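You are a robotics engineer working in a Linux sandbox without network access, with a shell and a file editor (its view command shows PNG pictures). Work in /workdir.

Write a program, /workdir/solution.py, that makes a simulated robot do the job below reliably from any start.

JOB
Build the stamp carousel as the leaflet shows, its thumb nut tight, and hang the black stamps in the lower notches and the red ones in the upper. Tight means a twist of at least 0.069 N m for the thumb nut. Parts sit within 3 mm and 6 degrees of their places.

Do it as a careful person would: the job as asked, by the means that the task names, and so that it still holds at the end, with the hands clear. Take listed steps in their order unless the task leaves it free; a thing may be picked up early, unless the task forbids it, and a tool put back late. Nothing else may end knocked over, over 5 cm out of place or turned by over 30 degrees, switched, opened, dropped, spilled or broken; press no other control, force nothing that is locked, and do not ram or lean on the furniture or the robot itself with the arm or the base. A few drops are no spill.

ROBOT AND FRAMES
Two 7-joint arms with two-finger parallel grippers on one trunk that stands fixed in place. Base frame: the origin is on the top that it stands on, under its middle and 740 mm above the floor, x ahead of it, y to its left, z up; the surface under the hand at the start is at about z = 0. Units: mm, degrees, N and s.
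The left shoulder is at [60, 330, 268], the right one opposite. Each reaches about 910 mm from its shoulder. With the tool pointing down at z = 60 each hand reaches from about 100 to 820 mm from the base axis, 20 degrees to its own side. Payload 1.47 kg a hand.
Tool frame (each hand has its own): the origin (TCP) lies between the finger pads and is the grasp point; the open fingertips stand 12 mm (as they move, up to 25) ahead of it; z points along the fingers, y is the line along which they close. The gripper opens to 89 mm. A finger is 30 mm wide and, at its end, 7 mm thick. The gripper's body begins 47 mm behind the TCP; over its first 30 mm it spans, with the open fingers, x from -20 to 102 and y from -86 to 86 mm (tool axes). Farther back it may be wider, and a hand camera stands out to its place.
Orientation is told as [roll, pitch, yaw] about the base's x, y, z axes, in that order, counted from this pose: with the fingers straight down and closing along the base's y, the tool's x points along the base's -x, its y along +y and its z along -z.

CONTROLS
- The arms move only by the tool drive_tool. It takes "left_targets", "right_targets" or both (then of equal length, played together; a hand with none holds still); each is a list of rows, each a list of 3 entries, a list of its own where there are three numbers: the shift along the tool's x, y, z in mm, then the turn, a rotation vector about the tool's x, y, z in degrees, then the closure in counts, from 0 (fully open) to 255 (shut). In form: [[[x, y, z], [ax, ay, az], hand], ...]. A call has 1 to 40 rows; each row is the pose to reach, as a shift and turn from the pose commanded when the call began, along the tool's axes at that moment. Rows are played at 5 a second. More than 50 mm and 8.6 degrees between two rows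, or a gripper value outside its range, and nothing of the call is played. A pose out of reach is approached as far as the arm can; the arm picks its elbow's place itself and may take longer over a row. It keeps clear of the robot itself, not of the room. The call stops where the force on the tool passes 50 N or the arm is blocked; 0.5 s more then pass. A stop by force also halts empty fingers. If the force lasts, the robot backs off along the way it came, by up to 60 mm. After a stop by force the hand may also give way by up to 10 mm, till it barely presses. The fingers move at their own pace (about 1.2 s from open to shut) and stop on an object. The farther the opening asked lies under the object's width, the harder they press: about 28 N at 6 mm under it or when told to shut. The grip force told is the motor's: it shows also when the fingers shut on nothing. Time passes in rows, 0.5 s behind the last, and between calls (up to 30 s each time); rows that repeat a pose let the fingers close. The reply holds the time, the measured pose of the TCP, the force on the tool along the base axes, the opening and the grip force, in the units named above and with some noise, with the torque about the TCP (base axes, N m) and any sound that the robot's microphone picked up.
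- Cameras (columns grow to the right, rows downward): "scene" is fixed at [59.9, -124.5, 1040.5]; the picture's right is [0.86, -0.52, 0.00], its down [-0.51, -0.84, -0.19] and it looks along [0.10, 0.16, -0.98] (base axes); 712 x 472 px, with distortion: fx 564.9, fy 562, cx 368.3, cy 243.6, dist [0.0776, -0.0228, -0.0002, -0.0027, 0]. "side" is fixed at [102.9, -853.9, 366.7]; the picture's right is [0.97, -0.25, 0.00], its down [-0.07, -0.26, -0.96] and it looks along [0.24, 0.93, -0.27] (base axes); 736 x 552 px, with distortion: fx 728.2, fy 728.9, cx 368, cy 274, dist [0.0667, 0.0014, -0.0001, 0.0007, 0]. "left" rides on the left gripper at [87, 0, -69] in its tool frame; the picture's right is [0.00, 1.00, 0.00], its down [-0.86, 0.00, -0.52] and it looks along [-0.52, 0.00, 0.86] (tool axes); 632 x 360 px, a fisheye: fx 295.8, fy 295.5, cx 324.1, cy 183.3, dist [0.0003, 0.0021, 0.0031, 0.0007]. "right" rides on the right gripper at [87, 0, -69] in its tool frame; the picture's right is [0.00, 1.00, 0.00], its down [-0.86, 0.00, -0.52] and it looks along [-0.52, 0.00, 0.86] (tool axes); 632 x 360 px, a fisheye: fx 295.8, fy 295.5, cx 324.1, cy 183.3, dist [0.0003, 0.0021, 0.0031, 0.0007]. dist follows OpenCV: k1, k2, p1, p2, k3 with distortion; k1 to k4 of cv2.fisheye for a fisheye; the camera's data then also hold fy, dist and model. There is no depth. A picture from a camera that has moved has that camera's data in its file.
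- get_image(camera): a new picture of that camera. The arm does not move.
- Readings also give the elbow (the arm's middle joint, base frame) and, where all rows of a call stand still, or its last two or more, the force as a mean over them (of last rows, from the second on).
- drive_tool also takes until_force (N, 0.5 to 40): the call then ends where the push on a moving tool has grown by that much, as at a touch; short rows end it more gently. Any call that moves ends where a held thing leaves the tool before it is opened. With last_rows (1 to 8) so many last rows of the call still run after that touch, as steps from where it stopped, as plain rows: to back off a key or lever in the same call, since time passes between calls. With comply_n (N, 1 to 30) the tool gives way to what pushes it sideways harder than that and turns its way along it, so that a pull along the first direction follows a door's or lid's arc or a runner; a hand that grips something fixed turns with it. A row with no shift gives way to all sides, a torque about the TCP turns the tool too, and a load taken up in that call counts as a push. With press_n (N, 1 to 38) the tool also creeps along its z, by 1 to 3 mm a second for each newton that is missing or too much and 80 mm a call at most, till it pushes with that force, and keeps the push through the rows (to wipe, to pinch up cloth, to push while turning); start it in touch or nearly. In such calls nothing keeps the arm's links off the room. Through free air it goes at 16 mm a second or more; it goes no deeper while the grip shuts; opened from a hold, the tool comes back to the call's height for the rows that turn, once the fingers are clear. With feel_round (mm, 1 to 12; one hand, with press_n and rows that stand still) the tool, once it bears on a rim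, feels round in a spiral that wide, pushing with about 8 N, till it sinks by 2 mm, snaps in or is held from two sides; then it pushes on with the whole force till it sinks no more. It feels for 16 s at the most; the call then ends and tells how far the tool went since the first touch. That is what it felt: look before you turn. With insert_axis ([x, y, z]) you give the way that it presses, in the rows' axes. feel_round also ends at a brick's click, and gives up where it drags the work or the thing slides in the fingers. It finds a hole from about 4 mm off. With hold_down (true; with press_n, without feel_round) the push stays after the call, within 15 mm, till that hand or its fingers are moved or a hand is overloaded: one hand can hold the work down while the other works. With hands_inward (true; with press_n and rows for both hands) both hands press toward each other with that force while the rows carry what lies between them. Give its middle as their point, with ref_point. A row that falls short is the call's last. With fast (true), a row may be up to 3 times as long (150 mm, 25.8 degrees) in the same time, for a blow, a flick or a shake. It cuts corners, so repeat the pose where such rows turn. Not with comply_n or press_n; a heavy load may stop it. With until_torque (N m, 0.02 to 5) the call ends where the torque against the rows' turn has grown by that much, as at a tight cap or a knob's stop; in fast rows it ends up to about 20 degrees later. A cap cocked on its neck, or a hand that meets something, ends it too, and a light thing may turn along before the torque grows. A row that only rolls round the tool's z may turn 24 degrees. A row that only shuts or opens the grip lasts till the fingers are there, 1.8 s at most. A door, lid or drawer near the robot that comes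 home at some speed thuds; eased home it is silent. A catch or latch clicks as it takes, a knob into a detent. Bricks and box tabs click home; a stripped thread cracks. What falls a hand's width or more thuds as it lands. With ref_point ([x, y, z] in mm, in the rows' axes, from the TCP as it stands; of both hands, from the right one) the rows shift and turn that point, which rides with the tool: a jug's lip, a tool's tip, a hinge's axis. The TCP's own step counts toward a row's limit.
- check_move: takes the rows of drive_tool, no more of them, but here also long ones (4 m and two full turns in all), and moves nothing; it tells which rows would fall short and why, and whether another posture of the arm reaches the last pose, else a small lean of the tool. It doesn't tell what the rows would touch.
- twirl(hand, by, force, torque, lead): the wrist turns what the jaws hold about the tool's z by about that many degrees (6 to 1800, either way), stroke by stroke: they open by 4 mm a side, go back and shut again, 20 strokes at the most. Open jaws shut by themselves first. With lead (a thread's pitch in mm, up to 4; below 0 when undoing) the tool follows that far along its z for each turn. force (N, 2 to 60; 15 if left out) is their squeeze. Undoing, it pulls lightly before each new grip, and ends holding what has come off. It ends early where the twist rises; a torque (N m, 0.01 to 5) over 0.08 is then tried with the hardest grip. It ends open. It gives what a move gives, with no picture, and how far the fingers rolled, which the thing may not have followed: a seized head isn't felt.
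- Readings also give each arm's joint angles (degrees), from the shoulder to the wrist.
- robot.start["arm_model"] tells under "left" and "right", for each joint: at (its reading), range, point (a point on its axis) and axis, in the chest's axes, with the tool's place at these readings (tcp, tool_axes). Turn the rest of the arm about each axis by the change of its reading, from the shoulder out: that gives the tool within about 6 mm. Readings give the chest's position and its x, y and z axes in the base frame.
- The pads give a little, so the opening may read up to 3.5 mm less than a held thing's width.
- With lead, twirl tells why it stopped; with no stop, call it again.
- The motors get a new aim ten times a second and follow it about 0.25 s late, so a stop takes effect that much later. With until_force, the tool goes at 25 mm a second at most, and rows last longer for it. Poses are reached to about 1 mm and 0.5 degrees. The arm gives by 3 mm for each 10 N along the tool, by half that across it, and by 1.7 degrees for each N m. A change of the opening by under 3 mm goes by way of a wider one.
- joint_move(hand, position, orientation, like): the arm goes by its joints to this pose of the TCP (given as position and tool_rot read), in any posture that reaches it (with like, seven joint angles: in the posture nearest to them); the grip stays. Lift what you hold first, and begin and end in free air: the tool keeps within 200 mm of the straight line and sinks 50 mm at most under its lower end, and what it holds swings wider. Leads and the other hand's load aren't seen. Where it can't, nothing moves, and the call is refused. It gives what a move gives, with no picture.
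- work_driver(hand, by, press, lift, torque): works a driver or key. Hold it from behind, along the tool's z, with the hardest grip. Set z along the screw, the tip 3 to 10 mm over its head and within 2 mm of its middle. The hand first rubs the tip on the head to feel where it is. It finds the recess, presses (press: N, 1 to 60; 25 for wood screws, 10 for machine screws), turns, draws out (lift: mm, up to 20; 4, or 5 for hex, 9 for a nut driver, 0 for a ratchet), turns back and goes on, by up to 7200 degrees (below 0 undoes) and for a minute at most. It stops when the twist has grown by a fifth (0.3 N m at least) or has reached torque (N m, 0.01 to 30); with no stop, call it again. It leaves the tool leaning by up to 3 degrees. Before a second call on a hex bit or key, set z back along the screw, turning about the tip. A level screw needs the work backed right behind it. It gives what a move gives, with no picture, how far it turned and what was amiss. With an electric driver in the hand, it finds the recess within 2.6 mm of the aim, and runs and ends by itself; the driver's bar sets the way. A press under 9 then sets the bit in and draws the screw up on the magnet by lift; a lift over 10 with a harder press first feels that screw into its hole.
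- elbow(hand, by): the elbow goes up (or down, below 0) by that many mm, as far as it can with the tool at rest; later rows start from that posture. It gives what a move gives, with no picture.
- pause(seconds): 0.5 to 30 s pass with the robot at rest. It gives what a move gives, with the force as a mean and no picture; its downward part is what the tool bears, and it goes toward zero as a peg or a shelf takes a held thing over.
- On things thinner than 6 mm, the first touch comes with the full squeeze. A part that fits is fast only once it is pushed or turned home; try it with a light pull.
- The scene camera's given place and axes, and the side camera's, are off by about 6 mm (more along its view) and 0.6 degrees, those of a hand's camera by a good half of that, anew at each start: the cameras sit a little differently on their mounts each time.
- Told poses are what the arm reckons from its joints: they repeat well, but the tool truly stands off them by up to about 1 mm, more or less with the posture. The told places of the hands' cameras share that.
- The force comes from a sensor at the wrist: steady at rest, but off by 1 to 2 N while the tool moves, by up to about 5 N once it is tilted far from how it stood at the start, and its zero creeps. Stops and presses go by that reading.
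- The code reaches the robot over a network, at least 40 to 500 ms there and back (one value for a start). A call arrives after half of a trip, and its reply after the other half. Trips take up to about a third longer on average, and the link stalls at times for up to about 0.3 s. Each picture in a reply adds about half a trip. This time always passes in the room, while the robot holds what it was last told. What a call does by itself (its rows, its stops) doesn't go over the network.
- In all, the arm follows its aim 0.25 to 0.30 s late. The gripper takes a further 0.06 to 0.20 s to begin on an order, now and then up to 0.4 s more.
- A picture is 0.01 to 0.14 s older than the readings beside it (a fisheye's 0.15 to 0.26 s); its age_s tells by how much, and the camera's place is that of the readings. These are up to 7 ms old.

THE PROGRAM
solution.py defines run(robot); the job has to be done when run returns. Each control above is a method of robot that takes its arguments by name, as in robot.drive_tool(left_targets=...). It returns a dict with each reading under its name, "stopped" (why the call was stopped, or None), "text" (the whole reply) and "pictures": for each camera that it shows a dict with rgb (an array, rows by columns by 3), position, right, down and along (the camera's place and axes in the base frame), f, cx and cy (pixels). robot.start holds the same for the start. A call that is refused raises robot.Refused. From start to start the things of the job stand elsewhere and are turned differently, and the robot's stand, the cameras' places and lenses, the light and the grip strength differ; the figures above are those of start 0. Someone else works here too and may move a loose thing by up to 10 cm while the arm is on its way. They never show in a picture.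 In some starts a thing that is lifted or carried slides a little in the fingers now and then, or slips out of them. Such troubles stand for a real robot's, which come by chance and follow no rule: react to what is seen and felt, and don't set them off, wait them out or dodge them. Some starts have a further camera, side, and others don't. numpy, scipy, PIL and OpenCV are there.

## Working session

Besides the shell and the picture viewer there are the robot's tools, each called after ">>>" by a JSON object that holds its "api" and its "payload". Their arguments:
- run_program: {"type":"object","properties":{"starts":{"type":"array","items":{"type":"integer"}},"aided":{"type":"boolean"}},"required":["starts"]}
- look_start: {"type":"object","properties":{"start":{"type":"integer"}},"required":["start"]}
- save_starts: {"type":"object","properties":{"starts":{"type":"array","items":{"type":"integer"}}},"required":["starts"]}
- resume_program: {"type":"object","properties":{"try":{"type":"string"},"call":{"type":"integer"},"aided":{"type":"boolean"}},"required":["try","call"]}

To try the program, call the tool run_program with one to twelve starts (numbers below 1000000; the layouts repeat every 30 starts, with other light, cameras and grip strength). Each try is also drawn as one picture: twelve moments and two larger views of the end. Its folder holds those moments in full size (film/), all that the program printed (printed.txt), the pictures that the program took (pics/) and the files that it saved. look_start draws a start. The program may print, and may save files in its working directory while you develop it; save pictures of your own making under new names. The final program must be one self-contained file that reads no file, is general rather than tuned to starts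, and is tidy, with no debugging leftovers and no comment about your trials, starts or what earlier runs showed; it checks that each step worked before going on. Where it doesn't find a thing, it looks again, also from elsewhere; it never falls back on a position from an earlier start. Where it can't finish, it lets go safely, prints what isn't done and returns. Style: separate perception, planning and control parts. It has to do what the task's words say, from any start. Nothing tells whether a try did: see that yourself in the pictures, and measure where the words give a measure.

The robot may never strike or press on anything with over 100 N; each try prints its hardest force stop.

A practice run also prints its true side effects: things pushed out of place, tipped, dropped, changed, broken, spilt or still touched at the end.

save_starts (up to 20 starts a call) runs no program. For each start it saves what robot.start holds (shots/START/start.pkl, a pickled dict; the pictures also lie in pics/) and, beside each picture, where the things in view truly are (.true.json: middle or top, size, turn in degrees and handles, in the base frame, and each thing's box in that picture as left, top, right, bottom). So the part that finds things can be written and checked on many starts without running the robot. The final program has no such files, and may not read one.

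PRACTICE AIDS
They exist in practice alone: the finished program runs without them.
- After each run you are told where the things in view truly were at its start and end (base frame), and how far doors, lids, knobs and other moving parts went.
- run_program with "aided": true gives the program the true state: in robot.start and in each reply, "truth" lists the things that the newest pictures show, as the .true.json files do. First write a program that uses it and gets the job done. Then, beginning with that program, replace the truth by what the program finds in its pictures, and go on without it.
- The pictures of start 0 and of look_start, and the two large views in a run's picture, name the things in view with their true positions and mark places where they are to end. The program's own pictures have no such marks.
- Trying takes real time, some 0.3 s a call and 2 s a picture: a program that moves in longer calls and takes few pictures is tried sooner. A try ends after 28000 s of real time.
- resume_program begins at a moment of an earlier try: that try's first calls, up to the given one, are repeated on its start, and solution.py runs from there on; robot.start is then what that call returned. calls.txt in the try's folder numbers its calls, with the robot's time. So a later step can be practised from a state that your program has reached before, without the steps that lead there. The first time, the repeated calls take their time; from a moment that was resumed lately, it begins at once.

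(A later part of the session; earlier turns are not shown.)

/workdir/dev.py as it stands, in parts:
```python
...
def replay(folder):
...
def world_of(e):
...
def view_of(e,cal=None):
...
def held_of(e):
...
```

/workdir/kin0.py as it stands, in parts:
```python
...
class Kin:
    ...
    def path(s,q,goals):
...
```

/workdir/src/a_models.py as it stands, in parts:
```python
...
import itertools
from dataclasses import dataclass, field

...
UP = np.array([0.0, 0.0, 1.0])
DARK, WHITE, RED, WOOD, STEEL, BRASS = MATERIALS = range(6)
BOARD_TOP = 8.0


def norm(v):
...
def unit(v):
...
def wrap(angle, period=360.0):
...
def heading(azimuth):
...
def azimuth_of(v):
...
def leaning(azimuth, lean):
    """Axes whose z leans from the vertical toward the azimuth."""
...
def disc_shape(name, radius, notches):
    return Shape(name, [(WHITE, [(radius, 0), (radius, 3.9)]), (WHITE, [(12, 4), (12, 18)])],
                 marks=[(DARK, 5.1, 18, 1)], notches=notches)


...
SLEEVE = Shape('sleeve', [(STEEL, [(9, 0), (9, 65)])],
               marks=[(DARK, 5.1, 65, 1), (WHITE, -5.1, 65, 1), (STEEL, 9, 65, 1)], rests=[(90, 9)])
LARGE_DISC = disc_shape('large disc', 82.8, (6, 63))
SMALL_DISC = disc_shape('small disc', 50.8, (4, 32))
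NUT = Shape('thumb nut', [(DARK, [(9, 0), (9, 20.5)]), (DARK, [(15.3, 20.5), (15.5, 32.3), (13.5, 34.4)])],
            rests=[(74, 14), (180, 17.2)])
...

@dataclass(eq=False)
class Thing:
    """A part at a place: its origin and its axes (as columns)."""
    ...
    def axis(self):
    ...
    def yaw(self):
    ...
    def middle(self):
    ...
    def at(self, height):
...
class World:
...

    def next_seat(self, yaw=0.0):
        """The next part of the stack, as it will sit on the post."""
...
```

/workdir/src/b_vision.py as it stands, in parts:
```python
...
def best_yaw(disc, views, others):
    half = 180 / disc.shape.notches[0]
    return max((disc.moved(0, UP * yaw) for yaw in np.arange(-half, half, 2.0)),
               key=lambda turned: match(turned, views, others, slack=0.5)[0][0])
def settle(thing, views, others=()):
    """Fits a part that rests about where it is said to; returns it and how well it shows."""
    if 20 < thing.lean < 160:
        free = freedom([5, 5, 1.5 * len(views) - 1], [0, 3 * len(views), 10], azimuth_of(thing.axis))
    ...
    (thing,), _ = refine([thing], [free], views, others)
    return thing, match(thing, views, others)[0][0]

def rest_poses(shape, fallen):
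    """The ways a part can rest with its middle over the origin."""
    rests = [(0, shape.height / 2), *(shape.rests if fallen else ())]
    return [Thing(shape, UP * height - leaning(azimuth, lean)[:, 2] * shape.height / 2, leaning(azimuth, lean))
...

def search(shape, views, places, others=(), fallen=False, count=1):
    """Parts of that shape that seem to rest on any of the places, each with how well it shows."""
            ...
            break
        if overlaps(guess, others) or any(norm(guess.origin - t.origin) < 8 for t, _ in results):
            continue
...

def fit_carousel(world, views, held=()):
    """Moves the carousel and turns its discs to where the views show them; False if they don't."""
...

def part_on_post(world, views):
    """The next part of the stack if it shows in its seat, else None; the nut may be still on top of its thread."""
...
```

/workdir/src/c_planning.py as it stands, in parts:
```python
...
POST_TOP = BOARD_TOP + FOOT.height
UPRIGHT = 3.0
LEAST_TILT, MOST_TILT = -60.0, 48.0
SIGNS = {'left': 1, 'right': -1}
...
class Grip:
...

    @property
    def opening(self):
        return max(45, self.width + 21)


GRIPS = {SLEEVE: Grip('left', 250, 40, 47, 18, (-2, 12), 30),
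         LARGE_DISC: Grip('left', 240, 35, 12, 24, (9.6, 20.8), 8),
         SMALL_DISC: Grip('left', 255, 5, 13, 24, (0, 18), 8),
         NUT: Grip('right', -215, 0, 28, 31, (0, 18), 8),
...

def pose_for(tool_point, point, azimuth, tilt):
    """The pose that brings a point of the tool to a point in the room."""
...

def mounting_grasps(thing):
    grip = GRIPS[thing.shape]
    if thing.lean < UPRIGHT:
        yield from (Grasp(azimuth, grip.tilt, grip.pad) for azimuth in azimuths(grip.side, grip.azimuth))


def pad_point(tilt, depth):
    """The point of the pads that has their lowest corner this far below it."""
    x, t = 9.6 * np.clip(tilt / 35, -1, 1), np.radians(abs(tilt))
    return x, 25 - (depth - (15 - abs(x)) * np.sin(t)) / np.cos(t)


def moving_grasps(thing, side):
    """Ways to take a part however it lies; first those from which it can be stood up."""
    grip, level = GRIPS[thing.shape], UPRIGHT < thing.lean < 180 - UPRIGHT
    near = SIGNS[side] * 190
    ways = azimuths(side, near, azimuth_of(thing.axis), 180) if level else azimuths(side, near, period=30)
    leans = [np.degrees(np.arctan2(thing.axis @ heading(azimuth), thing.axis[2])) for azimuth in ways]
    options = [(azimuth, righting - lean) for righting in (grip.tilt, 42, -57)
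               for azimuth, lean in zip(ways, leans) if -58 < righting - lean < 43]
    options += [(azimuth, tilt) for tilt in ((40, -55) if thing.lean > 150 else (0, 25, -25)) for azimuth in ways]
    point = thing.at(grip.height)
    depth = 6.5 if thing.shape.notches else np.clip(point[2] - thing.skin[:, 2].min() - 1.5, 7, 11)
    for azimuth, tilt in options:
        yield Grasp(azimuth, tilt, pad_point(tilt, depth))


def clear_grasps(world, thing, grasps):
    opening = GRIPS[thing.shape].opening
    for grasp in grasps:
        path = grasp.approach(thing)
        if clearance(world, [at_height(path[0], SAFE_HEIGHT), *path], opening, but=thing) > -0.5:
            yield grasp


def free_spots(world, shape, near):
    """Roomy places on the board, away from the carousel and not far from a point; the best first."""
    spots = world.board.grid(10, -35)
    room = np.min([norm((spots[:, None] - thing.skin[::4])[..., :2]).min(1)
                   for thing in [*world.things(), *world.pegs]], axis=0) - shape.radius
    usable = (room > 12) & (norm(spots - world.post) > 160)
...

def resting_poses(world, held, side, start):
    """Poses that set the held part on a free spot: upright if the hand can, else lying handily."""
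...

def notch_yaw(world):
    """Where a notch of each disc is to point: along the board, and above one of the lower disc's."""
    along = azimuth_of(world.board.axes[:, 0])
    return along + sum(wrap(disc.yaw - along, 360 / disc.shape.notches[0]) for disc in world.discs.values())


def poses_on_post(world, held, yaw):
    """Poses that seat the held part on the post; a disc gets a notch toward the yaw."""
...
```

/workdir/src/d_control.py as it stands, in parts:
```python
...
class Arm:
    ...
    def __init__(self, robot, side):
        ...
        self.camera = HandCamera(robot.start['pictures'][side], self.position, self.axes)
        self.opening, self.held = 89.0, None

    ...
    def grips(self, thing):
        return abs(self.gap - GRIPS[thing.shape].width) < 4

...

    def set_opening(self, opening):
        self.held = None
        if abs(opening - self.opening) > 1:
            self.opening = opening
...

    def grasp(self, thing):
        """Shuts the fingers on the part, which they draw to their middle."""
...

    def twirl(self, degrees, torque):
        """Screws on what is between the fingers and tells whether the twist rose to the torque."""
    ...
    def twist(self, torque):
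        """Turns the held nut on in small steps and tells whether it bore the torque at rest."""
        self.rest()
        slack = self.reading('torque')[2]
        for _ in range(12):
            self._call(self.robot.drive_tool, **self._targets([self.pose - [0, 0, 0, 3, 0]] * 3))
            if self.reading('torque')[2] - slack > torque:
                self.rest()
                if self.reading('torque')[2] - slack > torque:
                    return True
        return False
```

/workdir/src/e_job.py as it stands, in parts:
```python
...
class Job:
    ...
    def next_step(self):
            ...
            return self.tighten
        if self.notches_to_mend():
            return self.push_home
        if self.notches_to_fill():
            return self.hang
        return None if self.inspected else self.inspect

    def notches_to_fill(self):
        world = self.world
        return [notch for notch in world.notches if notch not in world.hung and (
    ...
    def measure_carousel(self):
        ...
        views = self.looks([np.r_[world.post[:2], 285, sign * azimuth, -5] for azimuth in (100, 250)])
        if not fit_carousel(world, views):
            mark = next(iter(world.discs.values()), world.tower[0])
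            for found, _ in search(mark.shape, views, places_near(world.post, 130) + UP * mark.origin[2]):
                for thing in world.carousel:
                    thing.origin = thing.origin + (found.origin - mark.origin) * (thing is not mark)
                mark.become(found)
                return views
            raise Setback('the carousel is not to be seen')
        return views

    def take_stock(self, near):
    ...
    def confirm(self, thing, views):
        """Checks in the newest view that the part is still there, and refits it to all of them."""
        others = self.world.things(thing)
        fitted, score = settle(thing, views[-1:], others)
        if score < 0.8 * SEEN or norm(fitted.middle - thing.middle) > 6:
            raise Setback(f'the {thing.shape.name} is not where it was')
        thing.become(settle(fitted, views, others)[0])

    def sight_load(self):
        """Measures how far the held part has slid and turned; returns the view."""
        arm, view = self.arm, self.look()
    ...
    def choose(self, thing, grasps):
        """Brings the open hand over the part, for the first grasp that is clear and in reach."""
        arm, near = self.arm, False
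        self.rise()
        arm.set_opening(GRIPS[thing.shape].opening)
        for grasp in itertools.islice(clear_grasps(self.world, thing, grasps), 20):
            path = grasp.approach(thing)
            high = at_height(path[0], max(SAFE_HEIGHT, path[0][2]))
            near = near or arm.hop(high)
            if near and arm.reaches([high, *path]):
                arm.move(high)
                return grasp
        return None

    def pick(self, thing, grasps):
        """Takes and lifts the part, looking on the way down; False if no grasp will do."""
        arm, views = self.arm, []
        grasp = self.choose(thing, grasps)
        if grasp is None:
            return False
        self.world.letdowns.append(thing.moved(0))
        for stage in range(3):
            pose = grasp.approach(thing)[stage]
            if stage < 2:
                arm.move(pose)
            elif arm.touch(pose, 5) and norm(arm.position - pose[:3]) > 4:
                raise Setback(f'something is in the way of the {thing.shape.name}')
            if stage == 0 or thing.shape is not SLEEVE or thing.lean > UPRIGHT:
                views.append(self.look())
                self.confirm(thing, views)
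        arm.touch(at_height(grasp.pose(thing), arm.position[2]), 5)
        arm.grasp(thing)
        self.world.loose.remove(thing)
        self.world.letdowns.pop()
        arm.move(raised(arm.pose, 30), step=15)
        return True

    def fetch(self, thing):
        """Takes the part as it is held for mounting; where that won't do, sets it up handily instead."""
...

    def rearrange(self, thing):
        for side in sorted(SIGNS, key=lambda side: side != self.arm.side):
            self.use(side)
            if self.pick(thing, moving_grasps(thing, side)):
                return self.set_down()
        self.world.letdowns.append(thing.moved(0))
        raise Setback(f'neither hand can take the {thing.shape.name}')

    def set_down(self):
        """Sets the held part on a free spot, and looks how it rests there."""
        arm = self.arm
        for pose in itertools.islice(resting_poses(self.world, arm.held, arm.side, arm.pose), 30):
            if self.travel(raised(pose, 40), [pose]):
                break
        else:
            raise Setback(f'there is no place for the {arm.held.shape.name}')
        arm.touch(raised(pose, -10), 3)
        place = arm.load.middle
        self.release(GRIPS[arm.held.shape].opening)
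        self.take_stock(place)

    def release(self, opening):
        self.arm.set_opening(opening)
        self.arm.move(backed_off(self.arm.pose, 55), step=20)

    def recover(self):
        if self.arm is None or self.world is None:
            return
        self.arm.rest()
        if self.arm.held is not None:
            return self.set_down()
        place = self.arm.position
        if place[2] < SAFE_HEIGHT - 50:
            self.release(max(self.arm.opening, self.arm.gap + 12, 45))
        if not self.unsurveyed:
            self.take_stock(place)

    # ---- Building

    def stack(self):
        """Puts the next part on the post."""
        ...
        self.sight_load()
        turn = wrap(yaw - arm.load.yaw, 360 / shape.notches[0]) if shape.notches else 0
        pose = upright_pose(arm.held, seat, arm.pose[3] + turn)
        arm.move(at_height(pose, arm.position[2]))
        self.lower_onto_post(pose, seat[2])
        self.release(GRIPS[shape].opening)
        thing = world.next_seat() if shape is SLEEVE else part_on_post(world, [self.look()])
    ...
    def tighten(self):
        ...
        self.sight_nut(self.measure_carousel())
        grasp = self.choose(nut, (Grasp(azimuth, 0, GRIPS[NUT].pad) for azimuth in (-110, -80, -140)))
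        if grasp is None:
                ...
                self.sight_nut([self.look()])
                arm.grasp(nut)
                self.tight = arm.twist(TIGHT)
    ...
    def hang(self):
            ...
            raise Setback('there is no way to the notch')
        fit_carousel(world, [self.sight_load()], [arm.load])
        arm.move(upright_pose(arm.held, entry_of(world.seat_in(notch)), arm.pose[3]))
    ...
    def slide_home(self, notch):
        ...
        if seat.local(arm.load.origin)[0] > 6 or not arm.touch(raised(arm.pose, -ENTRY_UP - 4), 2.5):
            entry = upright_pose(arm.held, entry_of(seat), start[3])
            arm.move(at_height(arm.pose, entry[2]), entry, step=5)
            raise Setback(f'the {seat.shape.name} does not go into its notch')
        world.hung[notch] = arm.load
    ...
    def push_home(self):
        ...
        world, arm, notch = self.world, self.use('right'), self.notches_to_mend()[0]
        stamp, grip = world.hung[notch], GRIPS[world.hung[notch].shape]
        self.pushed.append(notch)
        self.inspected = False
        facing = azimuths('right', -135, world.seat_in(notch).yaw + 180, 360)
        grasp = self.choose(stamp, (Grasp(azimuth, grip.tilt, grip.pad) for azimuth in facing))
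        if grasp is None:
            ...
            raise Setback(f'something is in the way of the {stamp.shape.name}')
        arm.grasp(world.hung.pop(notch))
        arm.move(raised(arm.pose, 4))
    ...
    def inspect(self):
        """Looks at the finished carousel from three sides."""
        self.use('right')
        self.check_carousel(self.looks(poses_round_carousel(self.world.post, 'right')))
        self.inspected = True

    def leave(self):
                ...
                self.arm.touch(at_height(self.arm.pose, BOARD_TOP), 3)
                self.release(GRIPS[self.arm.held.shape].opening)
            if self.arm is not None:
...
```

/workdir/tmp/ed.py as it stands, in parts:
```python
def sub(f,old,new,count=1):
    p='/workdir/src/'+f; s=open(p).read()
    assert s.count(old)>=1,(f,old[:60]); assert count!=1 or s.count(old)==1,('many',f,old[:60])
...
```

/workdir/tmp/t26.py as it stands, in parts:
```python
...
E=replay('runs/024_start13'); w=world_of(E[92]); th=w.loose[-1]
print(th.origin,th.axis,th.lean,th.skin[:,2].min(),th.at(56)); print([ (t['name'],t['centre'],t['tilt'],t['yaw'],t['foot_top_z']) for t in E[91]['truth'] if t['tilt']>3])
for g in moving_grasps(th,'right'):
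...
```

```bash
cd /workdir && export OMP_NUM_THREADS=1; cat > tmp/t27.py <<'E'
import sys; sys.path.insert(0,"."); from dev import *
for s in (7,13,6,1):
    E=replay(f'runs/024_start{s}'); out=[]
    for i,e in enumerate(E):
        if e['tag'].startswith('tighten'):
            y={t['name'][:5]:t for t in e['truth']}
            if 'thumb' in y and 'carou' in y: out.append((e['n'],round(wrap(y['thumb']['yaw']-y['carou']['yaw'])),y['thumb']['foot_top_z'][0]))
    print(s,out)
for f in ds.FOLDERS:
    R=ds.run(f); y={t['name'][:5]:t for t in R[-1]['truth']}
    if 'thumb' in y and 'carou' in y: print(f,round(wrap(y['thumb']['yaw']-y['carou']['yaw'])),y['thumb']['foot_top_z'][0])
print(y['thumb'])
E
python3 tmp/t27.py; grep -h -A14 "rose to\|rose" runs/022_start6/log.txt | cut -c1-160 | head -40; grep -n "def tighten" -A32 tmp/exp_truth.py | cut -c1-200
```

```text
7 [(282, 105, 200.0), (286, 105, 200.0), (295, 105, 200.0), (301, 103, 196.0), (307, 62, 192.0), (311, -87, 192.0), (331, -100, 192.0), (335, -100, 192.0)]
13 [(287, 105, 200.0), (291, 105, 200.0), (300, 105, 200.0), (306, 105, 196.0), (312, 75, 192.0), (316, -87, 192.0), (346, -104, 192.0), (350, -104, 192.0)]
6 [(285, 104, 200.0), (289, 104, 200.0), (298, 104, 200.0), (304, 104, 196.0), (310, 73, 192.0), (314, -86, 192.0), (346, -104, 192.0), (350, -104, 192.0)]
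1 [(335, 105, 200.0), (339, 105, 200.0), (348, 105, 200.0), (354, 106, 196.0), (360, 75, 192.0), (364, -86, 192.0), (393, -103, 192.0), (397, -104, 192.0), (415, -105, 192.0), (419, -105, 192.0)]
runs/022_start1 -12 199.0
runs/022_start5 -5 193.0
runs/022_start6 117 192.0
runs/022_start7 -8 192.0
runs/022_start8 115 192.0
runs/022_start9 -5 192.0
runs/022_start10 121 192.0
runs/022_start11 -18 195.0
runs/022_start12 174 8.0
runs/022_start13 -131 195.0
runs/022_start22 -155 193.0
runs/022_start29 97 197.0
{'name': 'thumb nut', 'centre': [282.0, -21.0, 215.0], 'size': [32.0, 32.0, 35.0], 'yaw': 5.0, 'tilt': 0, 'foot_top_z': [197.0, 232.0]}
```

```bash
cd /workdir && for s in 7 6 1; do echo == $s; grep "# slide_home" runs/024_start$s/log.txt | cut -c16-100 | paste - - ; grep "# inspect" runs/024_start$s/log.txt | head -1 | cut -c1-520; done; n=$(grep -n -m2 "# slide_home" runs/024_start6/log.txt | tail -1| cut -d: -f1); sed -n "$((n-20)),$((n))p" runs/024_start6/log.txt | sed 's/ q [-0-9,]*//' | cut -c1-150; for s in 7 6 1 13; do grep "score" runs/024_start$s/log.txt; done | awk '{k=$2" "$3; v=$NF; n[k]++; if(!(k in m)||v<m[k])m[k]=v; s[k]+=v} END{for(k in n) print k,n[k],m[k],s[k]/n[k]}' | sort
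```

```text
== 7
black e=-0.1,0.1,-0.3 | black e=-0.4,0.0,-0.3	black e=0.1,-0.2,-0.3 | black e=-0.1,0.0,-0.3
black e=-0.1,0.0,-0.3 | black e=-0.6,0.6,-0.3	black e=-0.5,-0.3,-0.3 | black e=-1.1,-0.5,-0.3
black e=0.2,-0.1,-0.3 | black e=-0.3,-0.5,-0.3	black e=-0.1,-0.1,-0.3 | black e=-0.7,0.1,-0.3
red s e=-0.1,0.5,-0.4 | red s e=-1.3,-0.0,-0.4	red s e=-0.8,-0.7,-0.3 | red s e=-0.3,-0.0,-0.3
red s e=0.2,-0.2,-0.4 | red s e=0.9,-0.9,-0.4	red s e=-0.2,0.3,-0.4 | red s e=-0.4,0.4,-0.4
red s e=0.0,-0.6,-0.3 | red s e=0.9,-0.5,-0.3	
  # inspect foot e=0.6,-0.4,0.2 | sleev e=0.6,-0.4,0.5 | large e=0.6,0.6,0.0 y-0.3 | sleev e=0.6,-0.4,0.5 | small e=0.6,0.6,0.0 y-0.5 | thumb e=0.6,-0.4,-0.4 | black e=-0.0,0.3,-0.3 | black e=0.1,0.3,-0.3 | black e=-0.2,0.3,-0.3 | black e=-0.3,-0.0,-0.3 | black e=-0.3,0.4,-0.3 | black e=0.3,-0.0,-0.3 | red s e=0.1,0.4,-0.3 | red s e=-0.6,0.1,-0.3 | red s e=0.1,0.7,-0.3 | red s e=-0.1,0.6,-0.3
== 6
black e=0.3,0.6,-0.3 | black e=-0.2,0.4,-0.3	black e=-0.3,-0.5,-0.3 | black e=-0.4,-0.7,-0.3
black e=0.1,0.2,-0.3 | black e=0.6,0.2,-0.3	black e=-0.3,-0.3,-0.3 | black e=0.2,-1.3,-0.3
black e=0.2,-0.5,-0.3 | black e=-0.3,0.0,-0.3	black e=-0.0,0.6,-0.3 | black e=0.5,0.8,-0.3
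red s e=-0.6,-0.4,-0.3 | red s e=-0.4,-0.3,-0.3	red s e=-0.3,-0.2,-0.3 | red s e=-0.6,-1.1,-0.3
red s e=0.6,-0.4,-0.3 | red s e=0.4,-0.6,-0.3	red s e=0.0,-0.0,-0.3 | red s e=-0.3,-1.2,-0.3
black e=0.1,-0.4,-0.3 | black e=0.4,-0.2,-0.3	red s e=-0.4,0.0,-0.3 | red s e=-0.6,0.0,-0.3
red s e=0.1,-0.2,-0.3 | red s e=0.2,-0.2,-0.3	
  # inspect foot e=0.9,-0.7,0.2 | sleev e=1.9,0.3,0.5 | large e=0.9,0.3,0.0 y-0.6 | sleev e=0.9,0.3,0.5 | small e=0.9,-0.7,0.0 y0.2 | thumb e=0.9,-0.7,-0.3 | black e=0.1,-0.1,-0.3 | black e=0.0,0.2,-0.3 | black e=0.4,0.3,-0.3 | black e=0.2,-0.3,-0.3 | black e=0.0,-0.0,-0.3 | black e=0.8,0.4,-0.3 | red s e=0.7,0.4,-0.3 | red s e=-0.2,0.7,-0.3 | red s e=0.3,0.7,-0.3 | red s e=0.3,0.0,-0.3
== 1
black e=0.4,0.2,-0.3 | black e=1.2,0.5,-0.3	black e=0.3,-0.0,-0.3 | black e=0.7,0.4,-0.3
black e=-0.5,-0.3,-0.3 | black e=-0.6,-0.9,-0.3	black e=0.4,0.5,-0.3 | black e=0.4,-0.6,-0.3
black e=0.4,-0.4,-0.3 | black e=-0.5,-0.2,-0.3	black e=0.2,-0.8,-0.3 | black e=0.3,-0.5,-0.3
red s e=0.3,-0.4,-0.3 | red s e=0.5,-0.1,-0.3	red s e=-0.2,-0.1,-0.4 | red s e=0.3,-0.7,-0.4
red s e=-0.1,0.8,-0.4 | red s e=0.5,0.1,-0.4	red s e=0.2,-0.5,-0.3 | red s e=-0.4,-0.4,-0.3
black e=-0.5,-0.2,-0.3 | black e=3.4,-2.6,-0.3	black e=-0.2,-0.5,-0.3 | black e=2.7,0.6,-0.3
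red s e=-0.1,0.4,-0.3 | red s e=1.5,1.5,-0.3	red s e=-0.6,0.4,-0.3 | red s e=-0.2,0.3,-0.3
black e=-0.1,0.2,-0.3 | black e=1.4,-0.6,-0.3	black e=-0.1,-0.1,-0.3 | black e=2.7,1.6,-0.3
  # inspect foot e=2.3,0.1,0.2 | sleev e=2.3,0.1,0.5 | large e=2.3,-0.9,-0.0 y-0.4 | sleev e=1.3,0.1,0.5 | small e=2.3,0.1,0.0 y-1.3 | thumb e=2.3,0.1,-0.5 | black e=-0.4,0.4,-0.3 | black e=0.2,0.2,-0.3 | black e=-0.2,-0.2,-0.3 | black e=0.5,0.3,-0.3 | black e=-0.4,-0.8,-0.3 | black e=-0.1,-0.2,-0.3 | red s e=-0.4,-0.3,-0.4 | red s e=-0.4,-0.3,-0.3 | red s e=-0.3,1.1,-0.3 | red s e=0.4,-0.7,-0.3
   score confirm black 0.82
   score confirm black 0.87
  # confirm black e=-0.1,0.2,-0.4
396 663.7 r drive until_force=5 222.9,-139.2,82.5,-180.4,14.7 F 0.4,0.0,0.1 Tz -0.02 g 44.8 
397 665.5 r drive 222.8,-139.2,82.5,-180.4,14.7 F 0.6,-0.2,-0.1 Tz -0.03 g 24.0 
398 666.7 r drive 223.4,-139.9,112.3,-180.4,14.7 F 0.4,0.2,-0.3 Tz -0.02 g 24.0 
400 671.5 r drive 399.5,36.8,135.4,-153.0,14.7 F 0.8,0.0,-0.3 Tz -0.04 g 24.0 
402 IMAGE 63 hang>sight_load
   score sight_load black 0.66
  # sight_load black e=-0.1,0.4,0.0
   score fit_carousel large 0.87
   score fit_carousel small 0.00
403 673.6 r drive 400.7,35.9,135.4,-153.0,14.7 F 0.6,0.0,-0.3 Tz -0.04 g 24.0 
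404 676.0 r drive until_force=2.5 359.7,15.7,135.6,-152.9,14.6 F 0.7,0.1,-0.4 Tz -0.03 g 24.0 
405 677.5 r drive until_force=2.5 360.5,15.9,123.8,-153.0,14.7 F -0.1,-0.3,1.2 Tz -0.03 g 24.0 STOP
406 678.7 r drive until_force=2.5 360.5,15.8,123.8,-153.0,14.7 F 0.3,-0.3,0.7 Tz -0.04 g 24.0 STOP
407 680.3 r drive 360.5,15.9,123.8,-153.0,14.7 F 0.7,0.1,-0.1 Tz -0.03 g 40.0 
408 681.5 r drive 372.7,21.7,176.5,-153.0,14.6 F 0.9,-0.2,-0.3 Tz -0.06 g 40.0 
410 IMAGE 64 hang>slide_home
   score stamp_in black 0.88
  # slide_home black e=-0.3,-0.5,-0.3 | black e=-0.4,-0.7,-0.3
confirm black 154 0.74 0.877468
confirm large 24 0.84 0.925833
confirm red 106 0.68 0.875566
confirm sleev 16 0.50 0.72375
confirm small 24 0.89 0.950417
confirm thumb 30 0.72 0.852333
fit_carousel foot 8 0.60 0.6725
fit_carousel large 63 0.59 0.814127
fit_carousel small 55 0.00 0.346909
part_on_post large 4 0.79 0.88
part_on_post small 4 0.58 0.635
part_on_post thumb 30 0.83 0.886
sight_load black 23 0.62 0.695217
sight_load large 8 0.78 0.8225
sight_load red 12 0.73 0.7725
sight_load small 8 0.60 0.7025
sight_load thumb 8 0.85 0.8925
stamp_in black 68 0.06 0.764706
stamp_in red 44 0.00 0.606591
```

```bash
cd /workdir && export OMP_NUM_THREADS=1; cat > tmp/t28.py <<'E'
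import sys; sys.path.insert(0,"."); from dev import *
for s in (7,6,1):
    E=replay(f'runs/024_start{s}')
    top=[i for i,e in enumerate(E) if e['tag'].startswith('tighten>measure')][-2:]; ins=[i for i,e in enumerate(E) if e['tag'].startswith('inspect')][:3]
    ref=world_of(E[top[-1]+1]); out=[]
    for I in [top,ins]+[[i] for i,e in enumerate(E) if e['tag']=='hang>sight_load']:
        w=world_of(E[I[0]]); V=[view_of(E[i]) for i in I]; h=held_of(E[I[0]]); r=[]
        for sh,d in w.discs.items():
            d.become(ref.discs[sh]); f,sc=settle(d,V,w.things(d)+([h] if h else [])); r+=[*(f.origin-d.origin)[:2],f.yaw-d.yaw,sc]
        print(s,I,np.array(r))
E
python3 tmp/t28.py
```

```text
7 [53, 54] [ 0.1  -0.01 -0.    0.93 -0.1   0.01 -0.    0.56]
7 [111, 112, 113] [ 0.62  0.08 -0.06  0.69  1.4   0.26 -0.52  0.62]
7 [58] [ 1.28  0.5  -0.31  0.89  0.    0.    0.    0.  ]
7 [63] [-0.12  1.   -0.16  0.77  0.    0.    0.    0.  ]
7 [68] [-1.08  0.5  -0.41  0.74  0.    0.    0.    0.  ]
7 [73] [-0.94 -0.97 -0.36  0.64  0.    0.    0.    0.  ]
7 [78] [ 1.15 -0.21 -0.56  0.76  0.    0.    0.    0.  ]
7 [89] [ 0.15 -0.9  -0.17  0.71  0.    0.    0.    0.  ]
7 [94] [ 0.82  0.05 -0.07  0.86  0.2   1.5   0.07  0.78]
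7 [99] [ 0.56  1.86  0.63  0.75 -1.69 -0.2   0.    0.88]
7 [104] [-1.9  -0.02 -0.32  0.89 -0.11 -0.05 -0.    0.03]
7 [109] [ 0.42 -2.28  0.23  0.8   0.57 -0.44 -0.04  0.42]
6 [53, 54] [-0.03 -0.22 -0.    0.94  0.03  0.22 -0.02  0.64]
6 [111, 112, 113] [-0.12 -0.28 -0.47  0.67  2.67  0.02 -1.58  0.53]
6 [58] [ 0.44 -0.42  0.24  0.92  0.    0.    0.    0.  ]
6 [63] [0.67 0.01 0.01 0.87 0.   0.   0.   0.  ]
6 [68] [ 0.23  0.98 -0.07  0.79  0.    0.    0.    0.  ]
6 [73] [-1.3   0.75 -0.17  0.7   0.    0.    0.    0.  ]
6 [78] [-1.11 -0.16 -0.12  0.69  0.    0.    0.    0.  ]
6 [89] [-0.04 -1.18 -0.25  0.63  0.    0.    0.    0.  ]
6 [94] [-0.06 -0.11  0.03  0.88  0.52  2.06  0.07  0.83]
6 [99] [-0.25  2.03  0.41  0.84 -1.62  0.89 -0.03  0.86]
6 [104] [-2.28 -0.43 -0.43  0.88 -0.46  0.24  0.01  0.14]
6 [109] [-0.49 -1.98 -0.14  0.75  2.61 -0.66  0.04  0.79]
1 [63, 64] [-0.05  0.19 -0.    0.94  0.05 -0.18  0.01  0.64]
1 [121, 122, 123] [ 0.87  0.28 -0.24  0.64  4.03 -0.2  -0.87  0.49]
1 [68] [0.96 0.69 0.01 0.88 0.   0.   0.   0.  ]
1 [73] [ 0.34  1.5  -0.1   0.87  0.    0.    0.    0.  ]
1 [78] [-0.53  0.74 -0.26  0.69  0.    0.    0.    0.  ]
1 [83] [-1.03  0.05 -0.01  0.87  0.    0.    0.    0.  ]
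1 [88] [ 0.65  0.01 -0.33  0.79  0.    0.    0.    0.  ]
1 [99] [-0.4  -0.73  0.28  0.75  0.    0.    0.    0.  ]
1 [104] [ 0.54  0.13  0.09  0.86  1.26 -0.56 -0.01  0.79]
1 [109] [ 0.27  2.75  0.48  0.84 -1.57 -0.1   0.05  0.84]
1 [114] [-2.56  0.08 -0.1   0.85 -1.69 -0.57 -0.03  0.25]
1 [119] [-0.1  -2.11 -0.13  0.8   0.69 -0.96 -0.04  0.49]
```

```bash
cd /workdir
cat > tmp/e2.py <<'E'
from ed import *
# ---- carousel fit
s=open('/workdir/src/'+B).read()
a=s.index('def fit_carousel('); b=s.index('def part_on_post(')
sub(B,s[a:b],'''def fit_carousel(world, views, tolerance, held=()):
    """Whether the views show the carousel; it is moved if they show it farther off than the tolerance."""
    mark = world.landmark
    fitted, score = settle(mark, views, [*world.things(mark), *held])
    if score > 0.8 * SEEN and norm(fitted.skin - mark.skin).max() > tolerance:
        world.move_carousel(fitted)
    return score > 0.8 * SEEN


def fit_upper_disc(world, views):
    """The upper disc can turn on the post until the nut is tight."""
    disc = world.discs.get(SMALL_DISC)
    if disc is not None:
        fitted, score = fit_along(disc, views, world.things(disc), [0], 0.3)
        if score > 0.8 * SEEN:
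            disc.axes = fitted.axes


''')
sub(A,'''    @property
    def notches(self):
        return [(shape, k)''','''    @property
    def landmark(self):
        """The part of the carousel that shows best where it stands."""
        return self.discs.get(LARGE_DISC, self.tower[0])

    @property
    def notches(self):
        return [(shape, k)''')
sub(A,'''    def next_seat(self''','''    def move_carousel(self, landmark):
        """Moves the whole carousel so that its landmark comes to the given place."""
        origin, axes = self.landmark.origin, self.landmark.axes
        for thing in self.carousel:
            thing.become(thing.within(origin, axes).carried(landmark.origin, landmark.axes))

    def next_seat(self''')
sub(J,'''        if not fit_carousel(world, views):
            mark = next(iter(world.discs.values()), world.tower[0])
            for found, _ in search(mark.shape, views, places_near(world.post, 130) + UP * mark.origin[2]):
                for thing in world.carousel:
                    thing.origin = thing.origin + (found.origin - mark.origin) * (thing is not mark)
                mark.become(found)
                return views
            raise Setback('the carousel is not to be seen')
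        return views
''','''        if not fit_carousel(world, views, 0):
            finds = search(world.landmark.shape, views, places_near(world.post, 130) + UP * world.landmark.origin[2])
            if not finds:
                raise Setback('the carousel is not to be seen')
            world.move_carousel(finds[0][0])
        if not world.hung:
            fit_upper_disc(world, views)
        return views
''')
sub(J,"        fit_carousel(world, views)\n        if self.tight","        fit_carousel(world, views, 2)\n        if self.tight")
sub(J,"fit_carousel(world, [self.sight_load()], [arm.load])","fit_carousel(world, [self.sight_load()], 4.5, [arm.load])")
sub(J,'''        if self.notches_to_mend():
            return self.push_home
        if self.notches_to_fill():
            return self.hang
        return None if self.inspected else self.inspect
''','''        if self.notches_to_fill():
            return self.hang
        if not self.inspected:
            return self.inspect
        return self.push_home if self.notches_to_mend() else None
''')
sub(J,'''        """Looks at the finished carousel from three sides."""
        self.use('right')
        self.check_carousel(self.looks(poses_round_carousel(self.world.post, 'right')))
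''','''        """Looks at the finished carousel from above and from three sides."""
        self.use('right')
        views = self.measure_carousel()
        check_notches(self.world, views + self.looks(poses_round_carousel(self.world.post, 'right')))
''')
# ---- twist
sub(D,'''        """Turns the held nut on in small steps and tells whether it bore the torque at rest."""
        self.rest()
        slack = self.reading('torque')[2]
        for _ in range(12):
            self._call(self.robot.drive_tool, **self._targets([self.pose - [0, 0, 0, 3, 0]] * 3))
            if self.reading('torque')[2] - slack > torque:
                self.rest()
                if self.reading('torque')[2] - slack > torque:
                    return True
        return False''','''        """Turns the held nut on in small steps and tells whether it bore the torque twice running."""
        self.rest()
        slack, borne = self.reading('torque')[2], [0.0]
        while len(borne) < 12 and min(borne[-2:]) < torque:
            self._call(self.robot.drive_tool, **self._targets([self.pose - [0, 0, 0, 2.5, 0]] * 3))
            borne.append(self.reading('torque')[2] - slack)
        return min(borne[-2:]) >= torque''')
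# ---- disc yaw
sub(J,'''        turn = wrap(yaw - arm.load.yaw, 360 / shape.notches[0]) if shape.notches else 0
        pose = upright_pose(arm.held, seat, arm.pose[3] + turn)
        arm.move(at_height(pose, arm.position[2]))
        self.lower_onto_post(pose, seat[2])
''','''        for _ in range(2):
            pose = upright_pose(arm.held, seat, arm.pose[3] + turn_to(arm.load, yaw))
            arm.move(at_height(pose, arm.position[2] + 2))
            self.lower_onto_post(pose, seat[2])
            seat = np.r_[arm.load.origin[:2], seat[2]]
            if abs(turn_to(arm.load, yaw)) < 1.5:
                break
''')
sub(C,'''def poses_on_post(''','''def turn_to(thing, yaw):
    """The least turn that points one of the part's notches, if it has any, toward the yaw."""
    return wrap(yaw - thing.yaw, 360 / thing.shape.notches[0]) if thing.shape.notches else 0.0


def poses_on_post(''')
sub(C,"    return along + sum(wrap(disc.yaw - along, 360 / disc.shape.notches[0]) for disc in world.discs.values())","    return along - turn_to(world.landmark, along)")
E
cd tmp && python3 e2.py && cd .. && grep -n "class Grasp" -A22 src/c_planning.py | head -5
```

```text
43:class Grasp:
44-    """A way to take a part: the tool's azimuth and tilt, and where the pads meet it."""
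45-    azimuth: float
46-    tilt: float
47-    pad: tuple
```

```bash
cd /workdir && cat > tmp/e3.py <<'E'
from ed import *
def cut(f,a,b,new):
    s=open('/workdir/src/'+f).read(); i=s.index(a); j=s.index(b,i); sub(f,s[i:j],new)
sub(A,'from dataclasses import dataclass, field','from dataclasses import dataclass, field, replace')
sub(A,'BOARD_TOP = 8.0\n','BOARD_TOP = 8.0\nUPRIGHT = 3.0   # a part that leans less than this counts as standing\n')
sub(C,'UPRIGHT = 3.0\n','')
sub(A,"marks=[(DARK, 5.1, 18, 1)], notches=notches)","""marks=[(DARK, 5.1, 18, 1)], notches=notches,
                 rests=[(lean, 9 + radius * np.radians(lean)) for lean in (5, 12, 21)])""")
sub(A,'''    @property
    def skin(self):''','''    @property
    def on_end(self):
        return abs(self.lean - 90) > 90 - UPRIGHT

    @property
    def skin(self):''')
sub(B,"disc.moved(0, UP * yaw)","disc.moved(0, disc.axis * yaw)")
cut(B,"    if 20 < thing.lean < 160:","    return thing, match",'''    if thing.on_end:
        free = freedom([5, 5, 0], [0, 0, 4 if thing.shape.notches else 0])
    elif thing.shape.notches:
        free = freedom([5, 5, 4], [4, 4, 4])
    else:
        free = freedom([5, 5, 1.5 * len(views) - 1], [0, 3 * len(views), 10], azimuth_of(thing.axis))
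    (thing,), _ = refine([thing], [free], views, others)
    if thing.lean < UPRIGHT:
        thing.axes = leaning(thing.yaw, 0)
''')
cut(B,"    rests = [(0, shape.height / 2)","def search",'''    for lean, height in [(0, shape.height / 2), *(shape.rests if fallen else ())]:
        for azimuth in np.linspace(0, 360, 1 + int(30 * np.sin(np.radians(lean))), endpoint=False):
            axes = leaning(azimuth, lean)
            yield Thing(shape, UP * height - axes[:, 2] * shape.height / 2, axes)


''')
sub(B,'''        if overlaps(guess, others) or any(norm(guess.origin - t.origin) < 8 for t, _ in results):''','''        if overlaps(guess, others) or any(norm(guess.skin[:20] - t.skin[:20]).min() < 0 for t, _ in results):''') if False else None
cut(C,"@dataclass\nclass Grasp:","def pose_for",'''STRAIGHT_UP = (UP * 40,)


@dataclass
class Grasp:
    """A way to take a part. A makeshift hold is good for moving it aside and no more."""
    azimuth: float
    tilt: float
    pad: tuple
    height: float
    opening: float
    makeshift: bool = False
    way: tuple = STRAIGHT_UP   # the shifts by which the hand leaves with the part, and comes to it

    def pose(self, thing):
        return pose_for(np.array([self.pad[0], 0, self.pad[1]]), thing.at(self.height), self.azimuth, self.tilt)

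    def approach(self, thing):
        """The poses from a look from above down to the grasp."""
        height = thing.skin[:, 2].max() + 110 if self.way is STRAIGHT_UP else SAFE_HEIGHT - 50
        above = np.r_[(thing.middle + self.way[-1])[:2], height, self.azimuth, np.clip(self.tilt, -10, 10)]
        grasp = self.pose(thing)
        return [above, *(shifted(grasp, shift) for shift in self.way[::-1]), grasp]


''')
sub(C,'''        return max(45, self.width + 21)
''','''        return opening_round(self.width)

    def grasp(self, azimuth):
        return Grasp(azimuth, self.tilt, self.pad, self.height, self.opening)
''')
sub(C,'''def pose_for(''','''def opening_round(width):
    return float(np.clip(width + 21, 45, 89))


def pose_for(''')
cut(C,"def mounting_grasps(","def free_spots",'''def mounting_grasps(thing):
    grip = GRIPS[thing.shape]
    return [grip.grasp(azimuth) for azimuth in azimuths(grip.side, grip.azimuth) if thing.lean < UPRIGHT]


def pad_point(thing, height, tilt):
    """The point of the pads that meets the part's axis at that height with the fingertips off the ground."""
    depth = 6.5 if thing.shape.notches else np.clip(thing.at(height)[2] - thing.skin[:, 2].min() - 3, 7, 11)
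    x, t = 9.6 * np.clip(tilt / 35, -1, 1), np.radians(abs(tilt))
    return x, 25 - (depth - (15 - abs(x)) * np.sin(t)) / np.cos(t)


def moving_grasps(thing, side):
    """Ways to take a part by its proper grip however it lies; first those from which it can be stood up."""
    grip, near = GRIPS[thing.shape], SIGNS[side] * 190
    ways = azimuths(side, near, period=30) if thing.on_end else azimuths(side, near, azimuth_of(thing.axis), 180)
    leans = [np.degrees(np.arctan2(thing.axis @ heading(azimuth), thing.axis[2])) for azimuth in ways]
    options = [(azimuth, righting - lean) for righting in (grip.tilt, 42, -57)
               for azimuth, lean in zip(ways, leans) if -58 < righting - lean < 43]
    options += [(azimuth, tilt) for tilt in ((40, -55) if thing.lean > 150 else (0, 25, -25)) for azimuth in ways]
    return [Grasp(azimuth, tilt, pad_point(thing, grip.height, tilt), grip.height, grip.opening)
            for azimuth, tilt in options]


def makeshift_grasps(thing, side):
    """Any hold on a small part: across or along it, or between the two, at either end or in the middle."""
    heights = [GRIPS[thing.shape].height, thing.shape.height / 2, 6]
    for swing, tilt in itertools.product((0, 90, 30, -30, 60, -60), (0, 25, -25, 39, -42, -55)):
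        for azimuth in azimuths(side, SIGNS[side] * 190, azimuth_of(thing.axis) + swing, 180):
            for height, opening in itertools.product(heights, (45, 60, 89)):
                if not thing.shape.notches and (thing.lean > UPRIGHT or height > 20):
                    yield Grasp(azimuth, tilt, pad_point(thing, height, tilt), height, opening, makeshift=True)


def ways_out(world, thing):
    """The ways by which a loose part comes free of the carousel: straight up, or a little up and outward."""
    def room(shifts):
        return np.array([distance_to(other, thing.skin[::2] + shifts[:, None]).min() for other in world.carousel])

    out = (thing.middle - world.post) * [1, 1, 0]
    ways = [(UP * lift, UP * lift + heading(azimuth_of(out) + aside) * (150 - norm(out)))
            for lift in (6, 26) for aside in (0, -25, 25) if 20 < norm(out) < 130]
    least = np.minimum(room(np.zeros((1, 3))), 0) - 1.5
    return [way for way in (STRAIGHT_UP, *ways)
            if (room(spread([0 * UP, *way, way[-1] + UP * 200], 5, 1)) > least).all()]


def clear_grasps(world, thing, grasps):
    """Those of the grasps that the open hand can come to, each with its way in and out."""
    ways = ways_out(world, thing) if thing in world.loose else [STRAIGHT_UP]
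    for grasp in grasps:
        but = None if grasp.makeshift else thing
        if clearance(world, [grasp.pose(thing)], grasp.opening, but=but) > -0.5:
            for way in ways:
                path = replace(grasp, way=way).approach(thing)
                if clearance(world, [at_height(path[0], SAFE_HEIGHT), *path], grasp.opening, but=but) > -0.5:
                    yield replace(grasp, way=way)
                    break


def neighbours(world, thing):
    """The part itself and the loose parts that may be in a hand's way to it, the nearest first."""
    gaps = {other: distance_to(other, thing.skin).min() for other in world.loose if other is not thing}
    return [thing, *sorted((other for other in gaps if gaps[other] < 90), key=gaps.get)]


''')
cut(C,"def resting_poses(","def notch_yaw",'''def resting_poses(world, held, side, start, gap, as_it_lay):
    """Poses that set the held part on a free spot: upright if the hand can, else lying handily."""
    tilt, near = start[4] if as_it_lay else righting_tilt(held), start[3]
    if not LEAST_TILT <= tilt <= MOST_TILT:
        lying = np.copysign(held.shape.rests[0][0], tilt)
        tilt, near = np.clip(tilt - lying, LEAST_TILT, 42), SIGNS[side] * (30 if lying > 0 else 210)
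    for spot, azimuth in itertools.product(free_spots(world, held.shape, start[:3]), azimuths(side, near, period=30)):
        pose = pose_for(held.middle, spot, azimuth, tilt)
        balls = hand_balls(0)[:3]
        lowest = min(held.carried(pose[:3], tool_axes(pose)).skin[:, 2].min(),
                     (pose[2] + balls[:, :3] @ tool_axes(pose)[2] - balls[:, 3]).min())
        pose = raised(pose, BOARD_TOP - lowest)
        if clearance(world, [raised(pose, 40), raised(pose, 1)], opening_round(gap)) > 0:
            yield pose


def drawn_out(world, thing):
    """The level shift that takes a held part out from between the discs; none for a part on the post."""
    out = (thing.middle - world.post) * [1, 1, 0]
    return unit(out) * max(LARGE_DISC.radius + 30 - norm(out), 0) * (norm(out) > 20)


''')
# ---- control
sub(D,"        self.opening, self.held = 89.0, None","        self.opening, self.held, self.makeshift = 89.0, None, False")
sub(D,'''        return abs(self.gap - GRIPS[thing.shape].width) < 4''','''        return self.gap > 5 if self.makeshift else abs(self.gap - GRIPS[thing.shape].width) < 4''')
sub(D,'''    def set_opening(self, opening):
        self.held = None
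''','''    def set_opening(self, opening):
        self.held, self.makeshift = None, False
''')
cut(D,"    def grasp(self","    def twirl",'''    def grasp(self, thing, grasp):
        """Shuts the fingers on the part, which they draw to their middle."""
        self.set_opening(0 if grasp.makeshift else GRIPS[thing.shape].width - 7)
        self.makeshift = grasp.makeshift
        if not self.grips(thing):
            raise Setback(f'the fingers did not find the {thing.shape.name}')
        held = thing.within(self.position, self.axes)
        self.held = held.moved([0, -held.at(grasp.height)[1], 0])

''')
# ---- job
cut(J,"        others = self.world.things(thing)\n        fitted","    def sight_load",'''        others = self.world.things(thing)
        if in_view(thing, views[-1:], others):
            fitted, score = settle(thing, views[-1:], others)
            if score < 0.8 * SEEN or norm(fitted.middle - thing.middle) > 6:
                raise Setback(f'the {thing.shape.name} is not where it was')
            thing.become(settle(fitted, views, others)[0])

''')
cut(J,"        arm, near = self.arm, False","    def fetch",'''        arm, near = self.arm, False
        self.rise()
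        for grasp in itertools.islice(clear_grasps(self.world, thing, grasps), 30):
            path = grasp.approach(thing)
            high = at_height(path[0], max(SAFE_HEIGHT, path[0][2]))
            near = near or arm.hop(high)
            if near and arm.reaches([high, *path]):
                arm.set_opening(grasp.opening)
                arm.move(high)
                return grasp
        return None

    def pick(self, thing, grasps):
        """Takes and lifts the part, looking on the way down; False if no grasp will do."""
        arm, views = self.arm, []
        grasp = self.choose(thing, grasps)
        if grasp is None:
            return False
        self.world.letdowns.append(thing.moved(0))
        for stage in range(len(grasp.way) + 2):
            pose = grasp.approach(thing)[stage]
            if stage < 2:
                arm.move(pose)
            elif arm.touch(pose, 5) and norm(arm.position - pose[:3]) > 4:
                raise Setback(f'something is in the way of the {thing.shape.name}')
            if stage == 0 or thing.shape is not SLEEVE or thing.lean > UPRIGHT:
                views.append(self.look())
                self.confirm(thing, views)
        arm.touch(at_height(grasp.pose(thing), arm.position[2]), 5)
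        arm.grasp(thing, grasp)
        self.world.loose.remove(thing)
        self.world.letdowns.pop()
        arm.move(*(shifted(arm.pose, shift) for shift in grasp.way), step=15)
        return True

''')
cut(J,"    def rearrange(","    # ---- Building",'''    def rearrange(self, thing):
        """Sets the part on a free spot, upright if that can be; if it is hemmed in, a neighbour instead."""
        world, sides = self.world, sorted(SIGNS, key=lambda side: side != self.arm.side)
        for part, grasps, side in itertools.product(neighbours(world, thing), (moving_grasps, makeshift_grasps), sides):
            if any(clear_grasps(world, part, grasps(part, side))):
                self.use(side)
                if self.pick(part, grasps(part, side)):
                    return self.set_down()
        world.letdowns.append(thing.moved(0))
        raise Setback(f'neither hand can take the {thing.shape.name}')

    def set_down(self):
        """Sets the held part on a free spot, and looks how it rests there."""
        arm = self.arm
        for pose in itertools.islice(resting_poses(self.world, arm.held, arm.side, arm.pose, arm.gap, arm.makeshift), 30):
            if self.travel(raised(pose, 40), [pose]):
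                break
        else:
            raise Setback(f'there is no place for the {arm.held.shape.name}')
        arm.touch(raised(pose, -10), 3)
        place = arm.load.middle
        self.release(opening_round(arm.gap))
        self.take_stock(place)

    def release(self, opening):
        self.arm.set_opening(opening)
        self.arm.move(backed_off(self.arm.pose, 55), step=20)

    def recover(self):
        """Frees the hand, and looks anew where it was at work."""
        arm = self.arm
        if arm is None or self.world is None:
            return
        arm.rest()
        if arm.held is not None:
            arm.move(shifted(arm.pose, drawn_out(self.world, arm.load)), step=10)
            return self.set_down()
        place = arm.position
        if place[2] < SAFE_HEIGHT - 50:
            self.release(max(arm.opening, min(arm.gap + 12, 89), 45))
        if not self.unsurveyed:
            self.take_stock(place)

''')
sub(J,'''            entry = upright_pose(arm.held, entry_of(seat), start[3])
            arm.move(at_height(arm.pose, entry[2]), entry, step=5)
''','''            arm.move(at_height(arm.pose, start[2]), step=5)
''')
sub(J,"(Grasp(azimuth, 0, GRIPS[NUT].pad) for azimuth in (-110, -80, -140))","map(GRIPS[NUT].grasp, (-110, -80, -140))")
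sub(J,"arm.grasp(nut)","arm.grasp(nut, grasp)")
sub(J,"        stamp, grip = world.hung[notch], GRIPS[world.hung[notch].shape]\n","        stamp = world.hung[notch]\n")
sub(J,"(Grasp(azimuth, grip.tilt, grip.pad) for azimuth in facing)","map(GRIPS[stamp.shape].grasp, facing)")
sub(J,"arm.grasp(world.hung.pop(notch))","arm.grasp(world.hung.pop(notch), grasp)")
sub(J,"                self.release(GRIPS[self.arm.held.shape].opening)","                self.release(opening_round(self.arm.gap))")
E
cd tmp && python3 e3.py && cd .. && cat > tmp/t29.py <<'E'
import sys; sys.path.insert(0,"."); from dev import *
import collections,copy
rng=np.random.default_rng(1)
E=replay('runs/024_start6')
idx={'black':[i for i,e in enumerate(E) if e['tag']=='hang>sight_load'][3],'red':[i for i,e in enumerate(E) if e['tag']=='hang>sight_load'][8]}
def trial(kind,rmin,rmax,z,n):
    C=collections.Counter(); t0=time.time(); bad=[]
    while sum(C.values())<n:
        w=world_of(E[idx[kind]]); sh=SH[kind]; poses=list(rest_poses(sh,True)); p=poses[0] if rng.random()<.15 else poses[rng.integers(len(poses))]
        r=rng.uniform(rmin,rmax); a=rng.uniform(0,360); c=(w.post+heading(a)*r)*[1,1,0]
        th=p.moved(c+UP*(z if z else (8 if w.board.beyond(c)<0 else 0)))
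        if min(distance_to(o,th.skin).min() for o in w.things())<-1 or w.board.off_table(th.skin).max()>0: continue
        w.loose.append(th); res='none'
        for part,g in itertools.product(neighbours(w,th),(moving_grasps,makeshift_grasps)):
            G=list(itertools.islice(clear_grasps(w,part,g(part,'right')),3))
            if G: res=('own ' if part is th else 'neighbour ')+g.__name__[:5]+(' side' if len(G[0].way)>1 else ''); break
        C[res]+=1
        if res=='none' or res[0]=='n': bad.append((round(r),round(wrap(azimuth_of(th.axis)-a)),round(th.lean)))
    print(kind,rmin,rmax,z,dict(C),f'{(time.time()-t0)/n:.1f}s',bad)
trial('black',70,110,0,40); trial('black',110,200,0,40); trial('red',70,110,0,30); trial('red',20,70,95,20)
E
export OMP_NUM_THREADS=1; python3 tmp/t29.py
```

```text
black 70 110 0 {'own makes side': 27, 'own makes': 5, 'own movin side': 6, 'own movin': 1, 'none': 1} 0.4s [(82, 0, 0)]
black 110 200 0 {'own movin': 29, 'own makes': 9, 'own movin side': 2} 0.0s []
red 70 110 0 {'own movin side': 3, 'own makes side': 22, 'own movin': 2, 'own makes': 2, 'none': 1} 0.4s [(94, -144, 92)]
red 20 70 95 {'none': 7, 'own makes side': 12, 'own movin side': 1} 0.5s [(25, 171, 0), (26, -85, 92), (32, 126, 92), (28, 124, 92), (42, -124, 92), (27, 122, 92), (63, -147, 92)]
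```

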